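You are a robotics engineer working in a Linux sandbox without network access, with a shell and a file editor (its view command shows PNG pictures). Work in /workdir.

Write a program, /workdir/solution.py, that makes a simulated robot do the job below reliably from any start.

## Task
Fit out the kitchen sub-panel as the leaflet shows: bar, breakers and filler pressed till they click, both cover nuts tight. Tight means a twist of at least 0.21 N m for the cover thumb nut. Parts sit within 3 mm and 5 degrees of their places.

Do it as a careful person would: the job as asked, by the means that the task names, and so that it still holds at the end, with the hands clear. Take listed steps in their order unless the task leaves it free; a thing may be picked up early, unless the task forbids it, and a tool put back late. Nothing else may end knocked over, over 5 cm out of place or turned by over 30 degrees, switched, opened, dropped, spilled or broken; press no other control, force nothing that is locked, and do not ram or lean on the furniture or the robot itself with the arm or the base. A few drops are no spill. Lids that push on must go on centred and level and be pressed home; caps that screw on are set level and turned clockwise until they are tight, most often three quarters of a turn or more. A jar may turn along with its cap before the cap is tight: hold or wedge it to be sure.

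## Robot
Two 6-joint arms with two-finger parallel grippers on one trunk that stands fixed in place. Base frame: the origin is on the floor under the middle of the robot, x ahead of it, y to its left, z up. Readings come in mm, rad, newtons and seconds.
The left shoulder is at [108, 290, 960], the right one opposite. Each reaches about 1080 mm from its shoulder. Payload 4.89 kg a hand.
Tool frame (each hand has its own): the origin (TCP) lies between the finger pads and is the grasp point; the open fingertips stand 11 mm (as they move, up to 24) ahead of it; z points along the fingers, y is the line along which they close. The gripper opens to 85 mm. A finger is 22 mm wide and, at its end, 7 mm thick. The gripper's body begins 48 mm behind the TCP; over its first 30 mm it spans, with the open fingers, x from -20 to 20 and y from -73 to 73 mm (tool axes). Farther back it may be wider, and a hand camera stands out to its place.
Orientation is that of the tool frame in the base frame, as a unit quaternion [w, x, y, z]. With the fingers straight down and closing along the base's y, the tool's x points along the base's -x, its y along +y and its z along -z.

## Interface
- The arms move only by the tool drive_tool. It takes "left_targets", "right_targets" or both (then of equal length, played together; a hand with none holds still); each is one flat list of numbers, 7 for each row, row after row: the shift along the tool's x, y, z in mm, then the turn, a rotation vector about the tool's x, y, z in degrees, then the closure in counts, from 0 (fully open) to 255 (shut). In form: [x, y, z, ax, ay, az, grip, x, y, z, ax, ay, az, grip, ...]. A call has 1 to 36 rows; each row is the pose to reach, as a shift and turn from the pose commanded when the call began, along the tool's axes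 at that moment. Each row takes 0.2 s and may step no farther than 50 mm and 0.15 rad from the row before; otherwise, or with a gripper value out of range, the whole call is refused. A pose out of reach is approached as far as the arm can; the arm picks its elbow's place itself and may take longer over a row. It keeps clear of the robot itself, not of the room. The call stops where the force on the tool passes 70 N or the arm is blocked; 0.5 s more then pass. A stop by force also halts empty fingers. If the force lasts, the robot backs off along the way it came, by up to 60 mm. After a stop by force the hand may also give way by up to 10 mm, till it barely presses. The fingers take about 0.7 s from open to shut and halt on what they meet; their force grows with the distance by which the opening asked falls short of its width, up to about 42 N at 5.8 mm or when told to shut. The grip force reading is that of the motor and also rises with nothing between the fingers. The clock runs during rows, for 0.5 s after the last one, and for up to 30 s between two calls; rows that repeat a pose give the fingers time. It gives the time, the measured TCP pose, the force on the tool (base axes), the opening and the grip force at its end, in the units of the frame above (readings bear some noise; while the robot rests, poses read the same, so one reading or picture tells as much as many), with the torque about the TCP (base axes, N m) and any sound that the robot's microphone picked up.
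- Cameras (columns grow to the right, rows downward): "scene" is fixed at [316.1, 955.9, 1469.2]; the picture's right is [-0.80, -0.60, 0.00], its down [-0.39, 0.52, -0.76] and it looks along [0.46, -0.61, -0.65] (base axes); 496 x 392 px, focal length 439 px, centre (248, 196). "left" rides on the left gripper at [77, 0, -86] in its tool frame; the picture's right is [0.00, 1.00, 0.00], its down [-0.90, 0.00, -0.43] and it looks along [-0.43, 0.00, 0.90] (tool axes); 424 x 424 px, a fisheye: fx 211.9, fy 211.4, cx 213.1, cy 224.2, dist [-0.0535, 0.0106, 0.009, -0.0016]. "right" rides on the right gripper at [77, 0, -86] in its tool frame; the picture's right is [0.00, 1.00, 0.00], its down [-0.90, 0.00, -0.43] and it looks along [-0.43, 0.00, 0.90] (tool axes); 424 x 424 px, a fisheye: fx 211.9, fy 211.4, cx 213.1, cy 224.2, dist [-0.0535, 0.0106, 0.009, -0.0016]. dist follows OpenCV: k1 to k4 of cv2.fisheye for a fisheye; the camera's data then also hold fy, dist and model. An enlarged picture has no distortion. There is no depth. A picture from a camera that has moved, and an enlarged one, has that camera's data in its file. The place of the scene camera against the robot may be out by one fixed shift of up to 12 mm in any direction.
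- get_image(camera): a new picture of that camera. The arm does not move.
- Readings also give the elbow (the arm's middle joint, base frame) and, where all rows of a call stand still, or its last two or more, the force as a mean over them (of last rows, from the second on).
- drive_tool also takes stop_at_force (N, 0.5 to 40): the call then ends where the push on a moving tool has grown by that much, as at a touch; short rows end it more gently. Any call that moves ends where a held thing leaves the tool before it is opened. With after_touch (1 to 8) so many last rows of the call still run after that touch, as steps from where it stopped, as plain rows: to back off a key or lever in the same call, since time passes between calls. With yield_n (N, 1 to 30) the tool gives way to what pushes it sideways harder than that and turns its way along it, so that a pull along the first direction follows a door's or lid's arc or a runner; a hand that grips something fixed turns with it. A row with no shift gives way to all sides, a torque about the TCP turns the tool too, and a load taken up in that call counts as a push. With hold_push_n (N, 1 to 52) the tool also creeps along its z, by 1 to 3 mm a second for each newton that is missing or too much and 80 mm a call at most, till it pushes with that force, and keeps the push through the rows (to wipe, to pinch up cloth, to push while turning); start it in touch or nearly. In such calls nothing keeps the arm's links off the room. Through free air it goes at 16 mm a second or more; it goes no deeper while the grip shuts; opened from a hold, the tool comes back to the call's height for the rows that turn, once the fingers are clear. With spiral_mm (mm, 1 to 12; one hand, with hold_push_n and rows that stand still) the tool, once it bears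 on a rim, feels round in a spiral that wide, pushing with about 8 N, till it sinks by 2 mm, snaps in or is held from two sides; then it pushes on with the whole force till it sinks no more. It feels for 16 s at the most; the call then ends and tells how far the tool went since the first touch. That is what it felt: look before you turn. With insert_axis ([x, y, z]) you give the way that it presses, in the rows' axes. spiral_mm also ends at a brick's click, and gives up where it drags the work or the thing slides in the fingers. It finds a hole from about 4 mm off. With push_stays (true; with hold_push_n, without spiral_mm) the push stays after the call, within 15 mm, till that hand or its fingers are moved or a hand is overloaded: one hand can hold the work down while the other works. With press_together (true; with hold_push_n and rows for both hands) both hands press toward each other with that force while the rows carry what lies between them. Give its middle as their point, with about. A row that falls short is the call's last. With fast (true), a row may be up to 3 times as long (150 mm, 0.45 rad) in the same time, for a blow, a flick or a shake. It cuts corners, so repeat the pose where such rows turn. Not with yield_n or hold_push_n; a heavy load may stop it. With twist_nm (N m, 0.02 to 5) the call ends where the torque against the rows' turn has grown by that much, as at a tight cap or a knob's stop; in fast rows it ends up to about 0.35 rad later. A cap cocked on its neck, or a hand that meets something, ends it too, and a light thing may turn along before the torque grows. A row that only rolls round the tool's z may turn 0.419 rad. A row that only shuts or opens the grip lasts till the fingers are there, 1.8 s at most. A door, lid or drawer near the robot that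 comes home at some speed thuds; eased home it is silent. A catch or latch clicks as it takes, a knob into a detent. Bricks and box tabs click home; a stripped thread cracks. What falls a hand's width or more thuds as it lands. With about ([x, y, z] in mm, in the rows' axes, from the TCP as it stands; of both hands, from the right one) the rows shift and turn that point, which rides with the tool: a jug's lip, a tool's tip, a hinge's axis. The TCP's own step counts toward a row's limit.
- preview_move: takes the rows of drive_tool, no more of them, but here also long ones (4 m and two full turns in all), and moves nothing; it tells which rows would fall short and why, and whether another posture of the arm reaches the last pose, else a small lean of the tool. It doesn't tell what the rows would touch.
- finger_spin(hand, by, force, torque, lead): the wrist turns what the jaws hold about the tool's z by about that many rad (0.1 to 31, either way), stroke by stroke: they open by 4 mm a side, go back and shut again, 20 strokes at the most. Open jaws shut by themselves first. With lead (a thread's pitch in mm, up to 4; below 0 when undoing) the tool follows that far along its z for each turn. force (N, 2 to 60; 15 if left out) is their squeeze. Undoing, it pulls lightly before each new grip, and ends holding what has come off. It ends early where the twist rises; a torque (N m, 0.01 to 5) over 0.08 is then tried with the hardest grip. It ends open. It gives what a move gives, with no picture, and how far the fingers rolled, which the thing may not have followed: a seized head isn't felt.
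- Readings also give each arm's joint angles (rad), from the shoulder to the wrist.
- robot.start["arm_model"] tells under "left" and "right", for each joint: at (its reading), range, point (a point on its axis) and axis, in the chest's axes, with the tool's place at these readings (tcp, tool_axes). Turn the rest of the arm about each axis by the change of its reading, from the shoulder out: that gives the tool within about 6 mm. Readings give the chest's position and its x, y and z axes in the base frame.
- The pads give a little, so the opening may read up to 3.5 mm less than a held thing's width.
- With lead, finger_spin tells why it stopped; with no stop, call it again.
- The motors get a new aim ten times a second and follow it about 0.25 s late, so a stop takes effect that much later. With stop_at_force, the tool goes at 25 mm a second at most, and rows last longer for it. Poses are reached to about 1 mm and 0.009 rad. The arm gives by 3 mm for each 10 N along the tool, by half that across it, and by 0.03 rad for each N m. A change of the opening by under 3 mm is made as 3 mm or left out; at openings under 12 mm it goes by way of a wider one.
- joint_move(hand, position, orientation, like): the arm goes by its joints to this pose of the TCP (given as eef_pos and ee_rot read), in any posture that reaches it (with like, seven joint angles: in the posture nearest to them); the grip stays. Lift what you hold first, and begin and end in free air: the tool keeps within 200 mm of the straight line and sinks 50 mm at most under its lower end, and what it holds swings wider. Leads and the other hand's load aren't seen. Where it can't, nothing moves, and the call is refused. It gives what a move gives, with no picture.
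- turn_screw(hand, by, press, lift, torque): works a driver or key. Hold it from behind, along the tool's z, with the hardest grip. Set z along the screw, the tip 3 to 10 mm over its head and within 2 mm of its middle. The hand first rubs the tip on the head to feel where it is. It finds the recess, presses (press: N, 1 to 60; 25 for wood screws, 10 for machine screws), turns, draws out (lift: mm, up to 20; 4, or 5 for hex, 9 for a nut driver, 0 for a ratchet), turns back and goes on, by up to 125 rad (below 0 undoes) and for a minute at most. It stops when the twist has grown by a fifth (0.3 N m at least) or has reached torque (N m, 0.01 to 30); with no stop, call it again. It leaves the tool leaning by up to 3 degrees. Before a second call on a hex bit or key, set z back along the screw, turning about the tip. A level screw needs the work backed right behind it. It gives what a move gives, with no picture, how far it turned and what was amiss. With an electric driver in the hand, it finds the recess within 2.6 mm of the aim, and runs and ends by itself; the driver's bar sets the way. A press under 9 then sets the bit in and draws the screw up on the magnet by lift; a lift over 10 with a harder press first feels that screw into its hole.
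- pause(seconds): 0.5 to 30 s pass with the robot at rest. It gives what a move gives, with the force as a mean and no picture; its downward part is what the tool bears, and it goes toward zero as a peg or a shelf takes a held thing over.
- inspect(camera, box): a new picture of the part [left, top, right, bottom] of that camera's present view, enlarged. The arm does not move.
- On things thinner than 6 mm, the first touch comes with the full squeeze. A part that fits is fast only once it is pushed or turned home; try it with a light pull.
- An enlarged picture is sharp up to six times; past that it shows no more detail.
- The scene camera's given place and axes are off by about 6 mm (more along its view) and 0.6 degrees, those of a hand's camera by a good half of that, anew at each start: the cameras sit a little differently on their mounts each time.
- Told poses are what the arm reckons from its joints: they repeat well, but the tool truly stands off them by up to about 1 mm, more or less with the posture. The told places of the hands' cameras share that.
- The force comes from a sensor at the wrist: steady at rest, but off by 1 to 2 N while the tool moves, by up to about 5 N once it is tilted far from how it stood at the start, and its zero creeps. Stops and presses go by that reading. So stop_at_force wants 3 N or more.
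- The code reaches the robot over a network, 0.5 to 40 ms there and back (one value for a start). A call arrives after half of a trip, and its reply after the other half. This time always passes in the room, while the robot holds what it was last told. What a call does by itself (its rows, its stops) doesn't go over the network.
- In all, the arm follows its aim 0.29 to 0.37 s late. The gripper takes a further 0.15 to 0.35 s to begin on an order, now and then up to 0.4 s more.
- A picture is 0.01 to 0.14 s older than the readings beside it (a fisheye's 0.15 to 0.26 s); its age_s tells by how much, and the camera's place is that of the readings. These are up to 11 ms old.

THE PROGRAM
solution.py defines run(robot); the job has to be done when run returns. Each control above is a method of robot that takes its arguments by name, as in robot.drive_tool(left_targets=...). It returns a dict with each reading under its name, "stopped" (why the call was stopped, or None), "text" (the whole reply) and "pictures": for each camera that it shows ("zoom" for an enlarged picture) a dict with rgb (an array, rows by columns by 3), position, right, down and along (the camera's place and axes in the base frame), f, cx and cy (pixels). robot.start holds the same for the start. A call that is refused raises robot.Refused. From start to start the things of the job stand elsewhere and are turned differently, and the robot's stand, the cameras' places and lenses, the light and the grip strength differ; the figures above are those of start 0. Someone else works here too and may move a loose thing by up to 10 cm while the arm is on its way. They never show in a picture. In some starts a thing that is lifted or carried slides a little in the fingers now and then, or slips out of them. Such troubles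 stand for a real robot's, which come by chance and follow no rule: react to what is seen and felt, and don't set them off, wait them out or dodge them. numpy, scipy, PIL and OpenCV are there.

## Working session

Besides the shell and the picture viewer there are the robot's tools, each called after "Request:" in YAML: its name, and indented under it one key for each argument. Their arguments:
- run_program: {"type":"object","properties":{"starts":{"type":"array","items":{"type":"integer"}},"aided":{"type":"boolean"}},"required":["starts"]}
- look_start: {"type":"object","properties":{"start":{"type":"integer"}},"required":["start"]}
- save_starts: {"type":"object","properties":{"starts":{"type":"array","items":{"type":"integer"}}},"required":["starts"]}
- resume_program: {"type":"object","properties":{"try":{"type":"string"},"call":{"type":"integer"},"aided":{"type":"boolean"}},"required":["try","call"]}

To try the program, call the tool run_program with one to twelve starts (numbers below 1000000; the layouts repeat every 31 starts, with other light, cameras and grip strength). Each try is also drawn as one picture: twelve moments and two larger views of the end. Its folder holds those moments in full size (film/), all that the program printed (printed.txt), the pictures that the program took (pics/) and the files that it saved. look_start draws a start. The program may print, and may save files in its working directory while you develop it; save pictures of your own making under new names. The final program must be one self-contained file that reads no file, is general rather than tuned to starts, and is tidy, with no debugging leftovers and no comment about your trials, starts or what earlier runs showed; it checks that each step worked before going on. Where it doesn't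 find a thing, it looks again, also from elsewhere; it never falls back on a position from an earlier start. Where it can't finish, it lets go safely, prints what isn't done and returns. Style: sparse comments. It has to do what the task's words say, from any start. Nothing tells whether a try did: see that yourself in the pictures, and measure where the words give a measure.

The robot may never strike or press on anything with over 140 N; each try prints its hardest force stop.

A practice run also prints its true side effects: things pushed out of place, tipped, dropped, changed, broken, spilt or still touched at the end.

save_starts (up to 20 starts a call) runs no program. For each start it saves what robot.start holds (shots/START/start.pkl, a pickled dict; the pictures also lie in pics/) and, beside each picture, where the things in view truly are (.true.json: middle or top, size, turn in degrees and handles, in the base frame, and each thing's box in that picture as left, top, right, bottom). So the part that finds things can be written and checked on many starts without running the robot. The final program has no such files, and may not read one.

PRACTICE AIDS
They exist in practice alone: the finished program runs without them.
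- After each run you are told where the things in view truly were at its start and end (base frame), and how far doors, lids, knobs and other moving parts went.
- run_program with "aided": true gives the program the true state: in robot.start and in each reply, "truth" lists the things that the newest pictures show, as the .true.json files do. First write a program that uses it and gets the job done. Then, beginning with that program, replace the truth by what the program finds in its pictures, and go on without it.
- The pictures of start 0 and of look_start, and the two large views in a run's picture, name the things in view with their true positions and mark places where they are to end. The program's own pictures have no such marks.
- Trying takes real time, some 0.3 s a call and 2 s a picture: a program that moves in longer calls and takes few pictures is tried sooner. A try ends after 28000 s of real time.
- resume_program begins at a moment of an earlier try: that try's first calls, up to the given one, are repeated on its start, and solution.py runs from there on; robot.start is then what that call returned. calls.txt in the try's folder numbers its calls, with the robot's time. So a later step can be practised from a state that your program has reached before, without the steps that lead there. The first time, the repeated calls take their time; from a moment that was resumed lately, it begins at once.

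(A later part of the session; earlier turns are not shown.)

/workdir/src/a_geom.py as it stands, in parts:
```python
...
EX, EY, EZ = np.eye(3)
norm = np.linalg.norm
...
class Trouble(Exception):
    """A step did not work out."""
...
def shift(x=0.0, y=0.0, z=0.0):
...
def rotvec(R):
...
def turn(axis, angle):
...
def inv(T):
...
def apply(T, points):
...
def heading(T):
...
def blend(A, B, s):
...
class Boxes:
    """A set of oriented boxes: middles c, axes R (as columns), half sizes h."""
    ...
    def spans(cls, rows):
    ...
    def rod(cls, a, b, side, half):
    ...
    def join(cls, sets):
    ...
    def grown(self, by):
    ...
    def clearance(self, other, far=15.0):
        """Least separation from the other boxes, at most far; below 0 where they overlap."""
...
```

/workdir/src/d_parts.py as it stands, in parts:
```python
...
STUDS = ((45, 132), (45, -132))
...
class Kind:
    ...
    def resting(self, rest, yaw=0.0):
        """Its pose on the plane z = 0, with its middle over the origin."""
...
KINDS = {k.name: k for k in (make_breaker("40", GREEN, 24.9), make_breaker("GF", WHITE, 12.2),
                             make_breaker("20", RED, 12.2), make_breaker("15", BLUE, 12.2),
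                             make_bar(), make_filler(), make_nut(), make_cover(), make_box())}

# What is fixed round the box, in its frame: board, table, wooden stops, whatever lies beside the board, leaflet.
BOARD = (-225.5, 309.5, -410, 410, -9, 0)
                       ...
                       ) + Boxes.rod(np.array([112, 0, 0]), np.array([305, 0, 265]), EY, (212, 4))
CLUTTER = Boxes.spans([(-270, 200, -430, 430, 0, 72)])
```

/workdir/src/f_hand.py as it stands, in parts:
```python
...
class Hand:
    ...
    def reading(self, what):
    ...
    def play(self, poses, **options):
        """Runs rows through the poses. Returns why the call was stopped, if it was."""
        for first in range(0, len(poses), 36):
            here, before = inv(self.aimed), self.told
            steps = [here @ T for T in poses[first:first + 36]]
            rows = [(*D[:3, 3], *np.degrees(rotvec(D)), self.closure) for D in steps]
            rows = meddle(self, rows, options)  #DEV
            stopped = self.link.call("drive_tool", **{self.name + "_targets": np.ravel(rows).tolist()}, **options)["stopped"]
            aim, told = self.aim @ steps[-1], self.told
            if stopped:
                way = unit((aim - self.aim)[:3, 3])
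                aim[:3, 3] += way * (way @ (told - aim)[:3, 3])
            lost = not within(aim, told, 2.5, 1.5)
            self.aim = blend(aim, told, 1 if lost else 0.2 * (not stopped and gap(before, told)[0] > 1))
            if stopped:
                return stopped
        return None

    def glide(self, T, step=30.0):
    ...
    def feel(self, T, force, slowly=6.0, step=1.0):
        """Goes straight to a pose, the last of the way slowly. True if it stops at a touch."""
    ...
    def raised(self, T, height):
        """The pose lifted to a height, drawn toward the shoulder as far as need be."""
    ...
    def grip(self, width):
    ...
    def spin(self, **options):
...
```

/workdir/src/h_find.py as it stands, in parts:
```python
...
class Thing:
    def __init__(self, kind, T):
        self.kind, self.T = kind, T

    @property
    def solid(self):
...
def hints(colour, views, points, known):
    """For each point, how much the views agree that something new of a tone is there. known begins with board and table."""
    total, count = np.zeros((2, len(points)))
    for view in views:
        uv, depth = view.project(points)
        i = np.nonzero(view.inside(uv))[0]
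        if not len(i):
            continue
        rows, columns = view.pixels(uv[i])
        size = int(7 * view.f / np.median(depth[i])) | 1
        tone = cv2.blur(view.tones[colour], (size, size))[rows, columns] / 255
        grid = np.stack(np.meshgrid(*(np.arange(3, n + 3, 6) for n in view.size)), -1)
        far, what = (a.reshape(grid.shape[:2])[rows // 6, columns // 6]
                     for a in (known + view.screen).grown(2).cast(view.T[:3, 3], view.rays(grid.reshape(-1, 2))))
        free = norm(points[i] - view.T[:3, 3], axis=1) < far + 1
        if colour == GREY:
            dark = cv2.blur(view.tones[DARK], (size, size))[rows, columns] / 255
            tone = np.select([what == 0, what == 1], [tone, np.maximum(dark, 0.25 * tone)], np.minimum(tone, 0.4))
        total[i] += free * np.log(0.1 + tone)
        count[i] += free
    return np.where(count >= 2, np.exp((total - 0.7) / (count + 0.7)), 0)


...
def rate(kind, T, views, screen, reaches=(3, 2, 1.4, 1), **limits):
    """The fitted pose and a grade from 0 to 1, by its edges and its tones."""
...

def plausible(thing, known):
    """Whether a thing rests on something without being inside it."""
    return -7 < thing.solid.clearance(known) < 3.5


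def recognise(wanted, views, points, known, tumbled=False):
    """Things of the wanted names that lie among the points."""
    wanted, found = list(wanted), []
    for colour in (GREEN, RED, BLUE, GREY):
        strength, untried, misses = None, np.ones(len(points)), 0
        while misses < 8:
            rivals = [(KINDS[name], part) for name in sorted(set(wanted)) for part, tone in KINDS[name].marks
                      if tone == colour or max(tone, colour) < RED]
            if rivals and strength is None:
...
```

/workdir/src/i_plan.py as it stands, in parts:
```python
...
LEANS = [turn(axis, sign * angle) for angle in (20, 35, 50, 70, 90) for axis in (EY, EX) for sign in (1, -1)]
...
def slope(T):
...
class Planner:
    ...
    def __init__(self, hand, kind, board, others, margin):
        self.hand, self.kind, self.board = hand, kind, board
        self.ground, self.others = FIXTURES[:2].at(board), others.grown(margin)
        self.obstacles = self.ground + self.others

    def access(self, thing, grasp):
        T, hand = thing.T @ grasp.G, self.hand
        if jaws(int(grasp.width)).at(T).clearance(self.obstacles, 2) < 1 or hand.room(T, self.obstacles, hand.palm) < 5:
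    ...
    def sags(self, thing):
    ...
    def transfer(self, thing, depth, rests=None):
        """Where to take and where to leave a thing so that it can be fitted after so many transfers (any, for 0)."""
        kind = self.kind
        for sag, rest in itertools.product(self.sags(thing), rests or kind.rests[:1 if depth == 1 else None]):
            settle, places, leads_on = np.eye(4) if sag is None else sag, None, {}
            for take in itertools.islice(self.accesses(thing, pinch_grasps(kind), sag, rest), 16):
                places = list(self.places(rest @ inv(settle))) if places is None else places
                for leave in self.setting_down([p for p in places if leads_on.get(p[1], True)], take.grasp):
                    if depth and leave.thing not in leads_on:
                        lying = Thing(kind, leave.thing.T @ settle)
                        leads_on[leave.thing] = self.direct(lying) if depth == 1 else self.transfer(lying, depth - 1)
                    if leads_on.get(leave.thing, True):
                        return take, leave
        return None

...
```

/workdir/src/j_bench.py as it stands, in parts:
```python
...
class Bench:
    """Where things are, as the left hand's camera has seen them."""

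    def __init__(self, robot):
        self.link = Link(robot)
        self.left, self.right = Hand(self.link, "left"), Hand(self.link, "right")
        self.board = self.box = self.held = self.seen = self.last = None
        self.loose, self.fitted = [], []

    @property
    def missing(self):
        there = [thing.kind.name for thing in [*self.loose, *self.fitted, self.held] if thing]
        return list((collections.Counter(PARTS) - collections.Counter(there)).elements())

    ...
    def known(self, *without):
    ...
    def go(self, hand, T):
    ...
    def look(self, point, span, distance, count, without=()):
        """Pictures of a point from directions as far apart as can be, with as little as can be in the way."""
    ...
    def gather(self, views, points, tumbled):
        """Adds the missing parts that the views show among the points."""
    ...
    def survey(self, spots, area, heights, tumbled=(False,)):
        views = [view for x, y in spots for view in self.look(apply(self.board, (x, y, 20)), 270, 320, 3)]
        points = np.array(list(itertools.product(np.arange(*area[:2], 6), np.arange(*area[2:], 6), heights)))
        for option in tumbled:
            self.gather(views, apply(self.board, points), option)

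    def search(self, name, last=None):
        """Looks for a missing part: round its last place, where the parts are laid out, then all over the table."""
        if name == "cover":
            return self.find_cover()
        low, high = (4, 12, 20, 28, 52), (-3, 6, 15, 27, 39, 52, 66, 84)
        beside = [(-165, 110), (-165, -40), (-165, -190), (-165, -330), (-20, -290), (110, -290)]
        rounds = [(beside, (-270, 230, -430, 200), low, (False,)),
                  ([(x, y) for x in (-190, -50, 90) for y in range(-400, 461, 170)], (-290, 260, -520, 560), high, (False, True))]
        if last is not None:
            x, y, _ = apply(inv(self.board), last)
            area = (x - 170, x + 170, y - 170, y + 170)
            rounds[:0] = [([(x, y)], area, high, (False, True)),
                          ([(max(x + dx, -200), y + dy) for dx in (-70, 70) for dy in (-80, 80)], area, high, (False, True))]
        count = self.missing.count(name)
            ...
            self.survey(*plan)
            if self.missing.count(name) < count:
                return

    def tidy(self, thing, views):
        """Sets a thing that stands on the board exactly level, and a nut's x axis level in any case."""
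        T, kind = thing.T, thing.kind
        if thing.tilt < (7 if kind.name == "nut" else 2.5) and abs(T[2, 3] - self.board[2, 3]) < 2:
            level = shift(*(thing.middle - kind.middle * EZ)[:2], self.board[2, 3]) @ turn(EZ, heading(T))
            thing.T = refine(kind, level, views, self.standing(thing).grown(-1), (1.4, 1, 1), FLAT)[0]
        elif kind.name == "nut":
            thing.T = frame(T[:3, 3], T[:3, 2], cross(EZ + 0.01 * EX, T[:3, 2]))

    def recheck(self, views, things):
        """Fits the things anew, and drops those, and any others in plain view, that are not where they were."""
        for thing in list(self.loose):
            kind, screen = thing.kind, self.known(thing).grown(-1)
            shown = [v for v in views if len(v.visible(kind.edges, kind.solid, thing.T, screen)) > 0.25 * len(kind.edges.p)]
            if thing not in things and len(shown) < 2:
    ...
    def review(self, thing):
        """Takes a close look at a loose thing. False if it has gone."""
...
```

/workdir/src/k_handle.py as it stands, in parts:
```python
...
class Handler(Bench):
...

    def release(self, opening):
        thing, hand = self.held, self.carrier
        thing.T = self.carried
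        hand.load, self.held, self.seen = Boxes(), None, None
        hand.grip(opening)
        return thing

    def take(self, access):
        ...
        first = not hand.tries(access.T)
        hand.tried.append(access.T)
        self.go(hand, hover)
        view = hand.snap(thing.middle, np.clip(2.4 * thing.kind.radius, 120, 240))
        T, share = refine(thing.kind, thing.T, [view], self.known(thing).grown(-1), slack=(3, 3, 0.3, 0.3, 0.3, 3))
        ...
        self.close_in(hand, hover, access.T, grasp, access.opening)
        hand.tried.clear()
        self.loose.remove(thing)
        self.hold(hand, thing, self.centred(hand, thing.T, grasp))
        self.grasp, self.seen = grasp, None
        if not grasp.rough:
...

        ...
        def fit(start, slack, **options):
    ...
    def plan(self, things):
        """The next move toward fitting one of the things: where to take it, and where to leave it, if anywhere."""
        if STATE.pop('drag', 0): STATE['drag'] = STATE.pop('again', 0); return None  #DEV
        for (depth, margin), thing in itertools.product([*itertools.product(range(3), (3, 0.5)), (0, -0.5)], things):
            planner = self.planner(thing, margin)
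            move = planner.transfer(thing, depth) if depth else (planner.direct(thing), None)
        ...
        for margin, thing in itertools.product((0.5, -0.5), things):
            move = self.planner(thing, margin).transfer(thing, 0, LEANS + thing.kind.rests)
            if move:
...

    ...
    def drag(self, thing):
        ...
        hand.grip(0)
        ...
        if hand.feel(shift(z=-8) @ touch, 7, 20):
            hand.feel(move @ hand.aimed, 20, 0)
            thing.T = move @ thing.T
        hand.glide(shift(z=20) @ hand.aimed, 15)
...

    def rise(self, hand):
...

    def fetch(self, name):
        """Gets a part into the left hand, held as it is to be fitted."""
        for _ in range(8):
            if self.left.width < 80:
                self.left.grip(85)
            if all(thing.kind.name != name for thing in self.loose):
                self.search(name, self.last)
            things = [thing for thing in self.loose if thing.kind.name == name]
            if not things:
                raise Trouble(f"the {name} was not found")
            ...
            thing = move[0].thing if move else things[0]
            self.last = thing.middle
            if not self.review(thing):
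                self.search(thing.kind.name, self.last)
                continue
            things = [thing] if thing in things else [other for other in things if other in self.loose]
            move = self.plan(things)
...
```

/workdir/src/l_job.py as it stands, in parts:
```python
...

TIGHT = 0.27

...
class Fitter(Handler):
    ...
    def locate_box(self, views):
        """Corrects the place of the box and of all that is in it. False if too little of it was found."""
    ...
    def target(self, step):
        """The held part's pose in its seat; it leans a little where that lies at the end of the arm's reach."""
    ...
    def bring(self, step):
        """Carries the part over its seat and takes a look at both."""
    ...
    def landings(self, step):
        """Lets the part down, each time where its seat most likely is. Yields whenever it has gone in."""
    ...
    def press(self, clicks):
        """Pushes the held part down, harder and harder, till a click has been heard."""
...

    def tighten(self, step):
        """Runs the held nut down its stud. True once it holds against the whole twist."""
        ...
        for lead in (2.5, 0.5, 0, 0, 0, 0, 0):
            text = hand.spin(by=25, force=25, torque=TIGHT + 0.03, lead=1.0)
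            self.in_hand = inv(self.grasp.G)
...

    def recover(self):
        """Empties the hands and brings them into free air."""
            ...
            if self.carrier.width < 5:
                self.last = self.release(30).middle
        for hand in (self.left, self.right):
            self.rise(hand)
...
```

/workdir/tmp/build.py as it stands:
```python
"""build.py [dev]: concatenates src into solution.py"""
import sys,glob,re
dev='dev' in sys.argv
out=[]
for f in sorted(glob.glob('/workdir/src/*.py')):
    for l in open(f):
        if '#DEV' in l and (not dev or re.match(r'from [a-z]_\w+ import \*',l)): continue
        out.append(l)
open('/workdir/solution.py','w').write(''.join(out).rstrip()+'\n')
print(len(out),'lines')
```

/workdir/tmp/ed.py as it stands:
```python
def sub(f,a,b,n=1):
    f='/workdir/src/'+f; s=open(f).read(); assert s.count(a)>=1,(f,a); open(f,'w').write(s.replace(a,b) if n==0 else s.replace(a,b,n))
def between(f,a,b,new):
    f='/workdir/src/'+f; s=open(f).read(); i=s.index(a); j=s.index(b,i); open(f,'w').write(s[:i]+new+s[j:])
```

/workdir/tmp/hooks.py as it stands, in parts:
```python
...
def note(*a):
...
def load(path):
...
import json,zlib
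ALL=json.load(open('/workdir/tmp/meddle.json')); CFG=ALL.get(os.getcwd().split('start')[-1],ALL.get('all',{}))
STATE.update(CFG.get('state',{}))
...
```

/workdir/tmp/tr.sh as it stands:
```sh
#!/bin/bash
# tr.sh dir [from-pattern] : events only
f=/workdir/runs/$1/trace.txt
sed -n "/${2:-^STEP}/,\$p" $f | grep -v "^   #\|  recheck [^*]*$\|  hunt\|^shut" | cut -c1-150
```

```bash
cd /workdir; tmp/tr.sh 023_start3 "STEP left thumb" | grep -v "watch\|sight\|hover" | cut -c1-125 | head -75; grep -h "^twist" runs/023_*/trace.txt | cut -c1-130
```

```text
STEP left thumb nut
  recheck nut 0.88 0.31 1.62 *
MOVE nut [  55.16 -290.33    8.  ] tilt 0.00 w 26.80 40 slope 0.00 
TROUBLE the left hand did not arrive: stopped in row 8 (left hand): the held thing left the tool; the commanded pose is now t
  recheck nut 0.87 0.55 2.85 *
MOVE nut [ 153.69 -262.18    8.  ] tilt 0.00 w 26.80 40 slope 22.50  [-100. -325.    8.] 0.00
  recheck nut 0.86 1.08 4.02 *
MOVE nut [-100.12 -324.42    8.  ] tilt 0.00 w 26.80 40 slope 0.00 
TROUBLE the left hand did not arrive: stopped in row 9 (left hand): the held thing left the tool; the commanded pose is now t
found nut [ -12.34 -212.45    7.43] 176.42
found nut [  67.9  -176.52    8.  ] 0.00
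  recheck nut 0.82 0.58 9.00 *
MOVE nut [ -12.57 -212.39    7.4 ] tilt 179.53 w 26.80 34 slope 0.47  [-100. -325.    8.] 180.00
  recheck nut 0.88 0.55 3.69 *
MOVE nut [ -99.91 -324.77    7.49] tilt 179.29 w 26.80 40 slope 0.71  [-100. -325.    8.] 180.00
TROUBLE the left hand did not arrive: stopped in row 10 (left hand): the held thing left the tool; the commanded pose is now 
  recheck nut 0.83 0.93 3.50 *
MOVE nut [  67.91 -176.33    8.  ] tilt 0.00 w 26.80 40 slope 0.00  [-100.   -325.      9.57] 20.00
SLIDE nut 0.86 [-0.3   0.04 -0.54] 0.00 down [-0.29 -0.17  0.94]
  recheck nut 0.87 13.88 178.07 *
MOVE nut [ -99.35 -323.3     7.5 ] tilt 179.02 w 26.80 40 slope 0.98  [-100. -325.    8.] 180.00
  recheck nut 0.85 0.42 1.10 *
MOVE nut [-100.05 -324.69    7.7 ] tilt 179.29 w 26.80 40 slope 0.71  [-100. -325.    8.] 180.00
  recheck nut 0.86 0.51 3.13 *
MOVE nut [ -99.64 -324.65    7.67] tilt 179.13 w 26.80 40 slope 0.87  [-100. -325.    8.] 180.00
  recheck nut 0.86 0.39 3.82 *
MOVE nut [-100.02 -324.92    7.62] tilt 179.36 w 26.80 40 slope 0.64  [-100. -325.    8.] 180.00
  recheck nut 0.84 0.76 3.80 *
MOVE nut [ -99.72 -324.41    7.53] tilt 179.52 w 26.80 40 slope 0.48  [-100. -325.    8.] 180.00
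  recheck nut 0.87 0.76 1.48 *
MOVE nut [ -99.51 -324.45    7.58] tilt 179.25 w 26.80 40 slope 0.75  [-100. -325.    8.] 180.00
  recheck nut 0.88 0.87 2.81 *
MOVE nut [ -99.26 -324.98    7.41] tilt 179.08 w 26.80 40 slope 0.92  [-100. -325.    8.] 180.00
TROUBLE the nut could not be set upright
  recheck nut 0.87 0.78 3.55 *
MOVE nut [-100.01 -325.15    7.26] tilt 179.18 w 26.80 40 slope 0.82  [-100. -325.    8.] 180.00
  recheck nut 0.88 0.48 3.82 *
MOVE nut [ -99.59 -324.98    7.67] tilt 179.20 w 26.80 40 slope 0.80  [-100. -325.    8.] 180.00
  recheck nut 0.88 0.42 3.06 *
MOVE nut [ -99.86 -324.83    7.61] tilt 179.42 w 26.80 40 slope 0.58  [-100. -325.    8.] 180.00
  recheck nut 0.88 0.82 3.07 *
MOVE nut [ -99.69 -325.03    7.21] tilt 179.26 w 26.80 40 slope 0.74  [-100. -325.    8.] 180.00
  recheck nut 0.89 0.38 3.68 *
MOVE nut [ -99.77 -324.62    7.85] tilt 179.29 w 26.80 40 slope 0.71  [-100. -325.    8.] 180.00
  recheck nut 0.86 0.76 3.16 *
MOVE nut [ -99.57 -324.59    7.43] tilt 179.31 w 26.80 40 slope 0.69  [-100. -325.    8.] 180.00
  recheck nut 0.86 0.44 1.30 *
MOVE nut [ -99.69 -324.63    7.84] tilt 179.49 w 26.80 40 slope 45.50  [-100. -325.   13.] 90.00
  recheck nut 0.78 2.25 4.01 *
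MOVE nut [ -98.   -326.44   13.11] tilt 92.41 w 26.80 40 slope 32.41  [-100. -325.    8.] 0.00
TROUBLE the nut could not be set upright
  recheck nut 0.90 0.56 3.86 *
MOVE nut [ -99.81 -325.1     8.  ] tilt 0.00 w 26.80 40 slope 0.00 
  box [0.84 0.19 0.  ] -0.04 0.33
landed [-0.6  -0.23  5.3 ] [-0.3   0.17 -0.21] for [-0. -0. -0.]
twist [ 0.    0.    0.12  0.18  0.08  0.04  0.16 -0.06 -0.09 -0.13 -0.21  0.19
  0.28  0.27  0.27  0.32  0.39] 26.00
seated nut 0.77 [ 0.   -0.32  0.07] [-0.23 -0.88 -7.3 ]
STEP right thumb nut
found nut [136.35 173.41  56.66] 95.37
  recheck nut 0.70 2.69 12.94 *
MOVE nut [135.42 172.3   55.78] tilt 83.91 w 26.80 40 slope 38.91  [-100. -325.    8.] 0.00
TROUBLE the fingers did not close on the part
  recheck nut 0.78 13.31 178.46 *
MOVE nut [138.84 174.93  53.78] tilt 91.25 w 26.80 40 slope 43.75  [-100. -325.   13.] 90.00
TROUBLE the fingers met something on their way
  recheck nut 0.81 2.19 6.58 *
MOVE nut [138.72 173.36  53.24] tilt 94.70 w 26.80 40 slope 40.30  [-100. -325.   13.] 90.00
TROUBLE the fingers met something on their way
  recheck nut 0.74 9.87 177.82 *
MOVE nut [142.34 166.57  60.85] tilt 83.75 w 26.80 40 slope 51.25  [-100. -325.   13.] 90.00
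TROUBLE the fingers did not close on the part
  recheck nut 0.70 0.65 0.78 *
MOVE nut [142.64 166.1   60.44] tilt 83.99 w 26.80 40 slope 51.01  [-100. -325.   13.] 90.00
TROUBLE the fingers did not close on the part
twist [ 0.    0.   -0.06 -0.12 -0.18 -0.09  0.17  0.25  0.25  0.32  0.23  0.41
twist [ 0.    0.    0.06 -0.02 -0.12 -0.23 -0.    0.23  0.26  0.26  0.39  0.44] 26.00
twist [0.   0.   0.3  0.31] 28.10
twist [0.   0.   0.32 0.31] 26.00
twist [0.   0.   0.16 0.17 0.23 0.22 0.27 0.24 0.29 0.49] 26.00
twist [0.   0.   0.14 0.4  0.17 0.34 0.48] 26.00
twist [0.   0.   0.12 0.37 0.31] 26.00
twist [0.   0.   0.44 0.4 ] 26.80
twist [0.   0.   0.31 0.13 0.37 0.33] 26.00
twist [0.   0.   0.19 0.35 0.29] 26.00
twist [0.   0.   0.41 0.22 0.18 0.24 0.5  0.44] 27.60
twist [ 0.    0.   -0.01  0.27  0.54  0.37] 26.10
twist [ 0.    0.    0.12  0.18  0.08  0.04  0.16 -0.06 -0.09 -0.13 -0.21  0.19
twist [ 0.    0.    0.11  0.01 -0.17 -0.22  0.2   0.31  0.3 ] 26.00
twist [0.   0.   0.28 0.28] 26.00
twist [0.   0.   0.25 0.28 0.35] 26.00
twist [0.   0.   0.25 0.44 0.24 0.55 0.32] 26.90
twist [ 0.    0.   -0.07  0.33  0.3 ] 26.00
twist [ 0.    0.   -0.11  0.18  0.27  0.15  0.15  0.19  0.25  0.15  0.42  0.28] 26.00
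twist [ 0.    0.   -0.18 -0.01  0.3   0.51] 26.00
twist [ 0.    0.    0.32  0.23  0.28  0.14  0.18  0.05  0.   -0.03 -0.09 -0.17
twist [ 0.    0.   -0.11 -0.    0.17  0.38  0.28] 26.00
twist [ 0.    0.   -0.14  0.06  0.14  0.19  0.21  0.13  0.2   0.23  0.37  0.23
```

```bash
cd /workdir && tmp/tr.sh 023_start8 | sed '/STEP 40/q' | cut -c1-130; echo; grep -B2 -A12 DRAG runs/023_start13/trace.txt | cut -c1-150; grep -B8 -A3 "TROUBLE" runs/023_start10/trace.txt | cut -c1-150; grep -h BUG runs/023_*/trace.txt
```

```text
STEP neutral bar
  recheck bar 0.88 0.45 0.41 *
MOVE bar [-154.12   61.65   11.74] tilt 89.15 w 20.00 34 slope 10.12 
  hover 0.97 0.49 0.04
  sight bar 0.83 [-0.42 -0.03 -0.05]
TROUBLE the left hand did not arrive: stopped in row 5 (left hand): the held thing left the tool; the commanded pose is now the me
found bar [-153.86   61.43   11.54] 90.01
  recheck bar 0.91 0.47 0.66 *
MOVE bar [-153.54   61.32   11.97] tilt 89.35 w 20.00 34 slope 10.13 
  hover 0.96 0.28 0.04
  sight bar 0.82 [-0.48 -0.03  0.34]
  watch 0.80
  in right 0.95 [ 0.8  -0.09 -1.17] [-0.21  0.22  0.11]
  sight bar 0.90 [-0.82 -0.04  1.17]
  watch 0.88
  box [0.27 0.26 0.  ] -0.02 0.90
landed [-0.28 -0.14  1.41] [-0.09  0.08 -0.05] for [-0. -0. -0.]
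seated bar 0.59 [-0.16 -0.04 -5.75] [-0.08  0.02 -0.16]
TROUBLE the neutral bar is not home
  recheck bar 0.76 21.95 177.12 *
MOVE bar [59.16  0.39 29.16] tilt 177.09 w 12.00 22 slope 6.00 rough
  hover 0.95 1.31 0.06
  roll 0.77 [8.25 0.4  2.82] [  1.2  -47.91  -0.28]
  roll 0.68 [-8.69  0.24  4.31] [ 0.38 57.89 -0.  ]
TROUBLE the fingers did not close on the part
  recheck bar 0.92 19.98 179.89 *
MOVE bar [-125.78  -40.88   10.  ] tilt 0.00 w 12.00 26 slope 24.00 rough
  hover 0.92 0.58 0.07
  roll 0.96 [-2.57 -0.26  1.15] [ 0.19 19.71 -0.08]
  roll 0.99 [-0.09 -0.06 -0.06] [-0.07  0.42 -0.02]
  in right 0.92 [-1.09  0.22  0.  ] [ 0.03  0.28 -0.02]
  sight bar 0.87 [-0.58 -0.04  1.07]
  watch 0.90
  box [-0.07 -0.26 -0.  ] -0.07 0.89
landed [ 0.42 -0.37  4.06] [-0.68  0.08 -0.21] for [-0. -0. -0.]
  watch 0.88
landed [-0.33  0.28  1.17] [0.05 0.16 0.03] for [-0.3  0.3 -0. ]
seated bar 0.88 [-0.63 -0.11 -0.05] [-0.13  0.86 -0.08]
STEP 40 breaker in slot 1

   #60 drive l17 t156  [785.0, 376.2, 891.2] F [1.0, -1.1, 0.5] w 85.20 0.10  
  recheck bar 0.92 0.71 1.01 *
DRAG bar [ 6.   10.39  0.  ] 0.00
   #62 drive l1 t165  [785.0, 376.1, 891.2] F [0.6, -1.3, 0.4] w 0.00 35.20  
   #63 drive l16 t169  [754.8, 321.2, 880.4] F [0.1, -0.2, 0.2] w 0.00 35.30  
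   #64 drive l9 t172  [754.5, 321.0, 805.4] F [-0.1, -0.5, 0.9] w 0.00 35.20  
   #65 drive l22 t176 {'stop_at_force': 7} [754.8, 320.9, 789.5] F [0.0, -1.1, 1.6] w 0.00 39.80 STOP stopped in row 17 (left hand): force got 
   #66 drive l4 t177 {'stop_at_force': 20} [760.4, 331.5, 789.8] F [-0.1, -1.0, -0.7] w 0.00 35.30  
   #67 drive l5 t179  [760.3, 331.2, 809.7] F [-0.3, -0.8, 0.2] w 0.00 35.00  
   #68 drive l11 t182  [760.5, 331.7, 923.9] F [-0.5, -0.6, 0.2] w 0.00 35.10  
   #69 drive l1 t183  [760.6, 331.7, 923.9] F [-0.5, -1.0, -0.1] w 85.20 0.10  
   #70 drive l16 t189  [791.0, 386.8, 890.5] F [-0.3, -1.8, 0.6] w 85.20 0.10  
   #72 drive l10 t192  [791.0, 276.2, 890.7] F [-0.2, 0.1, -0.4] w 85.20 0.10  
   #74 drive l17 t196  [817.9, 392.3, 878.0] F [1.5, -1.4, -0.1] w 85.20 0.10  
  recheck bar 0.86 11.91 179.97 *
   #472 drive l1 t1317  [1000.5, 90.2, 781.3] F [1.4, 0.9, 1.3] w 27.50 52.90  
shut 27.50 26.80
  sight nut 0.84 [ 0.67 -0.   -1.04]
   #474 drive l10 t1319  [1000.7, 90.2, 860.8] F [1.5, 1.2, 0.0] w 27.50 52.60  
   #475 drive l13 t1323  [746.4, 34.0, 871.1] F [2.0, 0.8, -0.6] w 26.40 52.90  
  watch 0.47
SLIDE nut 0.84 [0.12 0.   0.8 ] 0.00 down [0.5  0.   0.87]
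   #477 drive l24 t1325 {'stop_at_force': 4} [746.7, 33.9, 816.8] F [1.2, 0.7, -0.2] w 0.00 42.60 STOP stopped in row 11 (left hand): the held thing l
TROUBLE the nut slipped out
   #478 drive l5 t1327  [746.8, 33.9, 816.8] F [1.4, 0.4, -0.3] w 0.00 41.90  
   #479 drive l1 t1329  [746.8, 33.9, 816.8] F [1.5, 0.6, -0.3] w 29.90 0.00  
   #480 drive l11 t1332  [746.8, 34.2, 922.9] F [1.8, 0.9, -1.0] w 29.90 0.10  
```

```bash
cd /workdir/tmp && python3 - <<'EOF'
from ed import *
# leaflet third; nothing rests on it alone
between('d_parts.py','# What is fixed round','CLUTTER =','''# What is fixed round the box, in its frame: board, table, leaflet, wooden stops, whatever lies beside the board.
BOARD = (-225.5, 309.5, -410, 410, -9, 0)
FIXTURES = (Boxes.spans([BOARD, (-290, 420, -900, 700, -700, -9)])
            + Boxes.rod(np.array([112, 0, 0]), np.array([305, 0, 265]), EY, (212, 4))
            + Boxes.spans([(-175, -165, -50, -10, 0, 8), (-178, -162, 19, 31, 0, 8), (-178, -162, -91, -79, 0, 8),
                           (-60, 60, 156, 170, 0, 14), (-60, 60, -170, -156, 0, 14), (81, 95, 216, 370, 0, 12),
                           (-189, -174, 216, 370, 0, 12), (-280, 160, -800, -428, -9, 32)]))
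''')
between('h_find.py','def plausible','def recognise','''def plausible(thing, known):
    """Whether a thing rests on something other than the leaflet, without being inside it."""
    return -7 < thing.solid.clearance(known[:2] + known[3:]) < 3.5


''')
sub('h_find.py','''    """For each point, how much the views agree that something new of a tone is there. known begins with board and table."""''','''    """For each point, how much the views agree that something new of a tone is there. known begins with the fixtures."""''')
sub('h_find.py','''        self.kind, self.T = kind, T
''','''        self.kind, self.T, self.misses = kind, T, 0
''')
# nut stands
sub('i_plan.py','''        kind = self.kind
        for sag, rest in itertools.product(self.sags(thing), rests or kind.rests[:1 if depth == 1 else None]):
''','''        kind = self.kind
        rests = rests or kind.rests[:1 if depth == 1 else None]
        if kind.name == "nut":
            rests = [rest @ turn(EZ, spin) for rest in rests for spin in range(0, 180 if abs(rest[2, 2]) < 1 - 1e-6 else 1, 20)]
        for sag, rest in itertools.product(self.sags(thing), rests):
''')
sub('k_handle.py','''        for (depth, margin), thing in itertools.product([*itertools.product(range(3), (3, 0.5)), (0, -0.5)], things):
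''','''        levels = [*itertools.product(range(3), (3, 0.5)), *itertools.product(range(3), (-0.5,))]
        for (depth, margin), thing in itertools.product(levels, things):
''')
# drag with a steady push
sub('k_handle.py','''            hand.feel(move @ hand.aimed, 20, 0)
''','''            shares = np.r_[np.zeros(5), np.linspace(0, 1, 20), 1, 1]
            hand.play([blend(hand.aimed, move @ hand.aimed, share) for share in shares], hold_push_n=8)
''')
# slips
sub('f_hand.py','''            if stopped:
                return stopped
        return None
''','''            if stopped and "left the tool" in stopped:
                raise Trouble(f"a part slipped out of the {self.name} hand")
            if stopped:
                return stopped
        return None
''')
# lost things
sub('j_bench.py','''        self.board = self.box = self.held = self.seen = self.last = None
        self.loose, self.fitted = [], []
''','''        self.board = self.box = self.held = self.seen = None
        self.loose, self.fitted, self.lost, self.phantoms = [], [], [], []
''')
sub('j_bench.py','''    """Where things are, as the left hand's camera has seen them."""
''','''    """Where things are, as the left hand's camera has seen them.

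    lost things have yet to be looked for; phantoms were seen, but could never be gripped.
    """
''')
sub('j_bench.py','''        for option in tumbled:
            self.gather(views, apply(self.board, points), option)
''','''        points = apply(self.board, points)
        for phantom in self.phantoms:
            points = points[norm(points - phantom.middle, axis=1) > 35]
        for option in tumbled:
            self.gather(views, points, option)
''')
sub('j_bench.py','''            if self.missing.count(name) < count:
                return
''','''            if self.missing.count(name) < count:
                return
        self.phantoms.clear()

    def find(self, name):
        """The loose things of a name, once all that went astray has been looked for."""
        for thing in [thing for thing in self.loose if thing.misses > 3]:
            self.loose.remove(thing)
            self.phantoms.append(thing)
        while self.lost:
            thing = self.lost.pop()
            if thing.kind.name in self.missing:
                self.search(thing.kind.name, thing.middle)
        if all(thing.kind.name != name for thing in self.loose):
            self.search(name)
        return [thing for thing in self.loose if thing.kind.name == name]
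''')
sub('j_bench.py','''                self.loose.remove(thing)
            elif thing in things''','''                self.loose.remove(thing)
                self.lost.append(thing)
            elif thing in things''')
sub('k_handle.py','''            if all(thing.kind.name != name for thing in self.loose):
                self.search(name, self.last)
            things = [thing for thing in self.loose if thing.kind.name == name]
''','''            things = self.find(name)
''')
sub('k_handle.py','''            self.last = thing.middle
            if not self.review(thing):
                self.search(thing.kind.name, self.last)
                continue
''','''            if not self.review(thing) or self.lost:
                continue
''')
sub('k_handle.py','''        hand.tried.append(access.T)
''','''        hand.tried.append(access.T)
        thing.misses += 1
''')
sub('k_handle.py','''        hand.tried.clear()
''','''        hand.tried, thing.misses = [], 0
''')
sub('k_handle.py','''        for _ in range(8):
            if self.left.width''','''        for _ in range(10):
            if self.left.width''')
sub('l_job.py','''                self.last = self.release(30).middle
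''','''                self.lost.append(self.release(30))
''')
between('l_job.py','    def tighten','    def recover','''    def insert(self, step):
        """Fetches a part and puts it in its place. Returns it, with the fingers still on it, and whether it clicked."""
        if step.name == "cover":
            self.locate_box([view for stud in STUDS for view in self.look(apply(self.box.T, (*stud, 50)), 170, 210, 2)])
        self.fetch(step.name)
        self.bring(step)
        clicks = self.link.clicks
        for _ in self.landings(step):
            if step.name in ("cover", "nut") or self.press(clicks):
                break
        self.loose.append(self.release())
        return self.loose[-1], self.link.clicks > clicks

    def tighten(self, step):
        """Runs the nut between the fingers down its stud. True once it holds against the whole twist."""
        hand = self.left
        for lead in (2.5, 0.5, 0, 0, 0, 0):
            text = hand.spin(by=25, force=25, torque=TIGHT + 0.03, lead=1.0)
            self.in_hand = inv(self.grasp.G)
            hand.glide(shift(z=lead) @ self.target(step) @ self.grasp.G)
            if "rose to the torque" in text and self.holds_twist():
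                return True
        return False

    def holds_twist(self):
        """Turns the nut on in small steps. True once the wrist has felt the whole twist over three of them."""
        hand, twists = self.left, [0, 0]
        zero = np.array(hand.reading("ft_torque"))
        hand.grip(0)
        while np.mean(twists[-3:]) < TIGHT and len(twists) < 20 and hand.width > 20:
            hand.play([hand.aimed @ turn(EZ, 2.5)] * 4)
            twists.append((zero - hand.reading("ft_torque")) @ hand.T[:3, 2])
        note('twist', ' '.join('%.2f' % t for t in twists[2:]), hand.width)  #DEV
        hand.grip(42)
        return np.mean(twists[-3:]) >= TIGHT

    def on_stud(self, step, thing):
        off = (inv(self.box.T @ step.seat) @ thing.T)[:3, 3]
        return step.name == thing.kind.name == "nut" and norm(off[:2]) < 3 and off[2] < 9 and thing.tilt < 10

    def reach_nut(self, step, nut):
        """Puts the open fingers round a nut that is on its stud."""
        hand, self.grasp = self.left, nut.kind.holds[0]
        self.in_hand = inv(self.grasp.G)
        goal = shift(z=max((nut.T - self.box.T @ step.seat)[2, 3], 0)) @ self.target(step) @ self.grasp.G
        hand.grip(42)
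        self.go(hand, hand.raised(goal, goal[2, 3] + 40))
        hand.glide(shift(z=20) @ goal, 15)
        hand.feel(goal, 6)

    def settled(self, step, thing, clicked):
        """Looks whether a part that was let go is in its seat. After a click, only a clear picture tells otherwise."""
        seat = self.box.T @ step.seat
        span = np.clip(2.4 * thing.kind.radius, 110, 440)
        views = self.look(thing.middle, span, max(200, 0.8 * span), 2 + (span > 200), [thing])
        home = seat @ turn(EZ, heading(inv(seat) @ thing.T))
        T, grade = max((rate(thing.kind, start, views, self.known(thing).grown(-1)) for start in (thing.T, home)),
                       key=lambda fit: fit[1])
        note('seated', thing.kind.name, grade, (inv(seat) @ T)[:3, 3], np.degrees(rotvec(inv(seat) @ T)))  #DEV
        thing.T = home if clicked and 0.2 < grade < 0.65 else T
        if grade < (0.2 if clicked else 0.35):
            self.loose.remove(thing)
            self.lost.append(thing)
        return thing in self.loose and norm((thing.T - seat)[:3, 3]) < 2.8 and thing.tilt < 4

    def install(self, step):
        hand = self.left
        thing, clicked = next((thing for thing in self.loose if self.on_stud(step, thing)), None), False
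        if thing:
            self.reach_nut(step, thing)
        else:
            thing, clicked = self.insert(step)
        firm = step.name != "nut" or self.tighten(step)
        hand.grip(self.grasp.width + 12)
        hand.glide(shift(z=14) @ hand.aimed, 8)
        self.rise(hand)
        hand.grip(85)
        if not (self.settled(step, thing, clicked) and firm):
            raise Trouble(f"the {step.title} is not home")
        self.loose.remove(thing)
        self.fitted.append(thing)

''')
sub('k_handle.py','''    def release(self, opening):
        thing, hand = self.held, self.carrier
        thing.T = self.carried
        hand.load, self.held, self.seen = Boxes(), None, None
        hand.grip(opening)
        return thing
''','''    def release(self, opening=None):
        """Notes that the held thing now stays where it is, and opens the fingers if an opening is given."""
        thing, hand = self.held, self.carrier
        thing.T = self.carried
        hand.load, self.held, self.seen = Boxes(), None, None
        if opening:
            hand.grip(opening)
        return thing
''')
sub('k_handle.py','''            things = self.find(name)
''','''            things = [thing for thing in self.find(name) if not self.threaded(thing)]
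''')
sub('k_handle.py','''    def fetch(self, name):''','''    def threaded(self, thing, studs=STUDS):
        """Whether a thing is a nut on one of the studs."""
        *place, height = (inv(self.box.T) @ thing.T)[:3, 3]
        return thing.kind.name == "nut" and thing.tilt < 10 and 55 < height < 71 and \\
            any(norm(np.subtract(place, stud)) < 3 for stud in studs)

    def fetch(self, name):''')
between('l_job.py','    def on_stud','    def reach_nut','')
sub('l_job.py','''        thing, clicked = next((thing for thing in self.loose if self.on_stud(step, thing)), None), False
''','''        thing, clicked = next((thing for thing in self.loose if self.threaded(thing, [step.seat[:2, 3]])), None), False
''')
sub('l_job.py','TIGHT = 0.27','TIGHT = 0.26')
sub('l_job.py','TIGHT + 0.03','TIGHT + 0.04')
EOF
grep -n "self.last" ../src/*.py; cat > t6.py <<'EOF'
from off import *
import time
B,T=pickle.load(open('bar23.pkl','rb'))
class R: start=pickle.load(open('/workdir/shots/23/start.pkl','rb'))
b=Fitter(R); b.board=B; b.box=Thing(KINDS['box'],B); K=KINDS['nut']; b.fitted=[Thing(KINDS['cover'],B@shift(z=58))]
rng=np.random.default_rng(0)
for p,rest in [((-100,-325),3),((-100,-325),3),((-12,-212),3),((67.9,-176.5),0),((67.9,-176.5),3),((150,-300),3),((0,-186),3),((-112,0),3),((-112,0),1),((-112,0),0),((20,171),0)]:
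    th=Thing(K,B@shift(*p)@K.resting(K.rests[rest],rng.uniform(0,360))); b.loose=[th]
    t=time.time(); m=b.plan([th]); print(p,rest,'%.1fs'%(time.time()-t),m and (round(slope(m[0].T)),m[1] and round(m[1].thing.tilt)))
EOF
python3 t6.py
```

```text
(-100, -325) 3 1.7s (45, 90)
(-100, -325) 3 1.3s (45, 90)
(-12, -212) 3 2.4s (45, 90)
(67.9, -176.5) 0 9.8s (0, 0)
(67.9, -176.5) 3 25.4s (7, 180)
(150, -300) 3 1.9s (45, 90)
(0, -186) 3 1.9s (45, 90)
(-112, 0) 3 0.8s (45, 90)
(-112, 0) 1 79.9s None
(-112, 0) 0 0.8s (15, 0)
(20, 171) 0 214.3s None
```

```bash
cd /workdir/tmp && python3 - <<'EOF'
from ed import *
sub('l_job.py','''        thing, clicked = next((thing for thing in self.loose if self.threaded(thing, [step.seat[:2, 3]])), None), False
        if thing:
            self.reach_nut(step, thing)
''','''        started = [thing for thing in self.find(step.name) if self.threaded(thing, [step.seat[:2, 3]])]
        if started:
            thing, clicked = started[0], False
            self.reach_nut(step, thing)
''')
sub('i_plan.py','''        self.obstacles = self.ground + self.others

    def access(self, thing, grasp):
''','''        self.obstacles, self.solved = self.ground + self.others, {}

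    def access(self, thing, grasp):
        key = thing, grasp.G.tobytes()
        if key not in self.solved:
            self.solved[key] = self.approach(thing, grasp)
        return self.solved[key]

    def approach(self, thing, grasp):
''')
sub('k_handle.py','''        levels = [*itertools.product(range(3), (3, 0.5)), *itertools.product(range(3), (-0.5,))]
        for (depth, margin), thing in itertools.product(levels, things):
            planner = self.planner(thing, margin)
''','''        planners = functools.lru_cache(maxsize=None)(self.planner)
        levels = [*itertools.product(range(3), (3, 0.5)), *itertools.product(range(3), (-0.5,))]
        for (depth, margin), thing in itertools.product(levels, things):
            planner = planners(thing, margin)
''')
sub('k_handle.py','move = self.planner(thing, margin).transfer(thing, 0, LEANS','move = planners(thing, margin).transfer(thing, 0, LEANS')
import json
br={"p":0.7,"steps":["breaker"],"at":[0.45,0.9],"bring":1}
sm={"p":1,"steps":["bar","filler","nut"],"at":[0.5,0.9],"bring":1}
cv={"p":1,"steps":["cover","nut","filler"],"at":[0.2,0.9],"bring":1}
json.dump({"11":br,"14":br,"15":br,"16":br,"19":sm,"20":sm,"24":sm,"26":cv,"28":cv,"29":cv,"44":dict(cv,state={"drag":1,"again":1})},open('meddle.json','w'))
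EOF
python3 t6.py | tail -8; cd ..; python3 tmp/build.py dev
```

```text
(67.9, -176.5) 0 5.8s (0, 0)
(67.9, -176.5) 3 22.9s (7, 180)
(150, -300) 3 2.0s (45, 90)
(0, -186) 3 1.9s (45, 90)
(-112, 0) 3 0.8s (45, 90)
(-112, 0) 1 53.9s None
(-112, 0) 0 0.7s (15, 0)
(20, 171) 0 111.9s None
2013 lines
```

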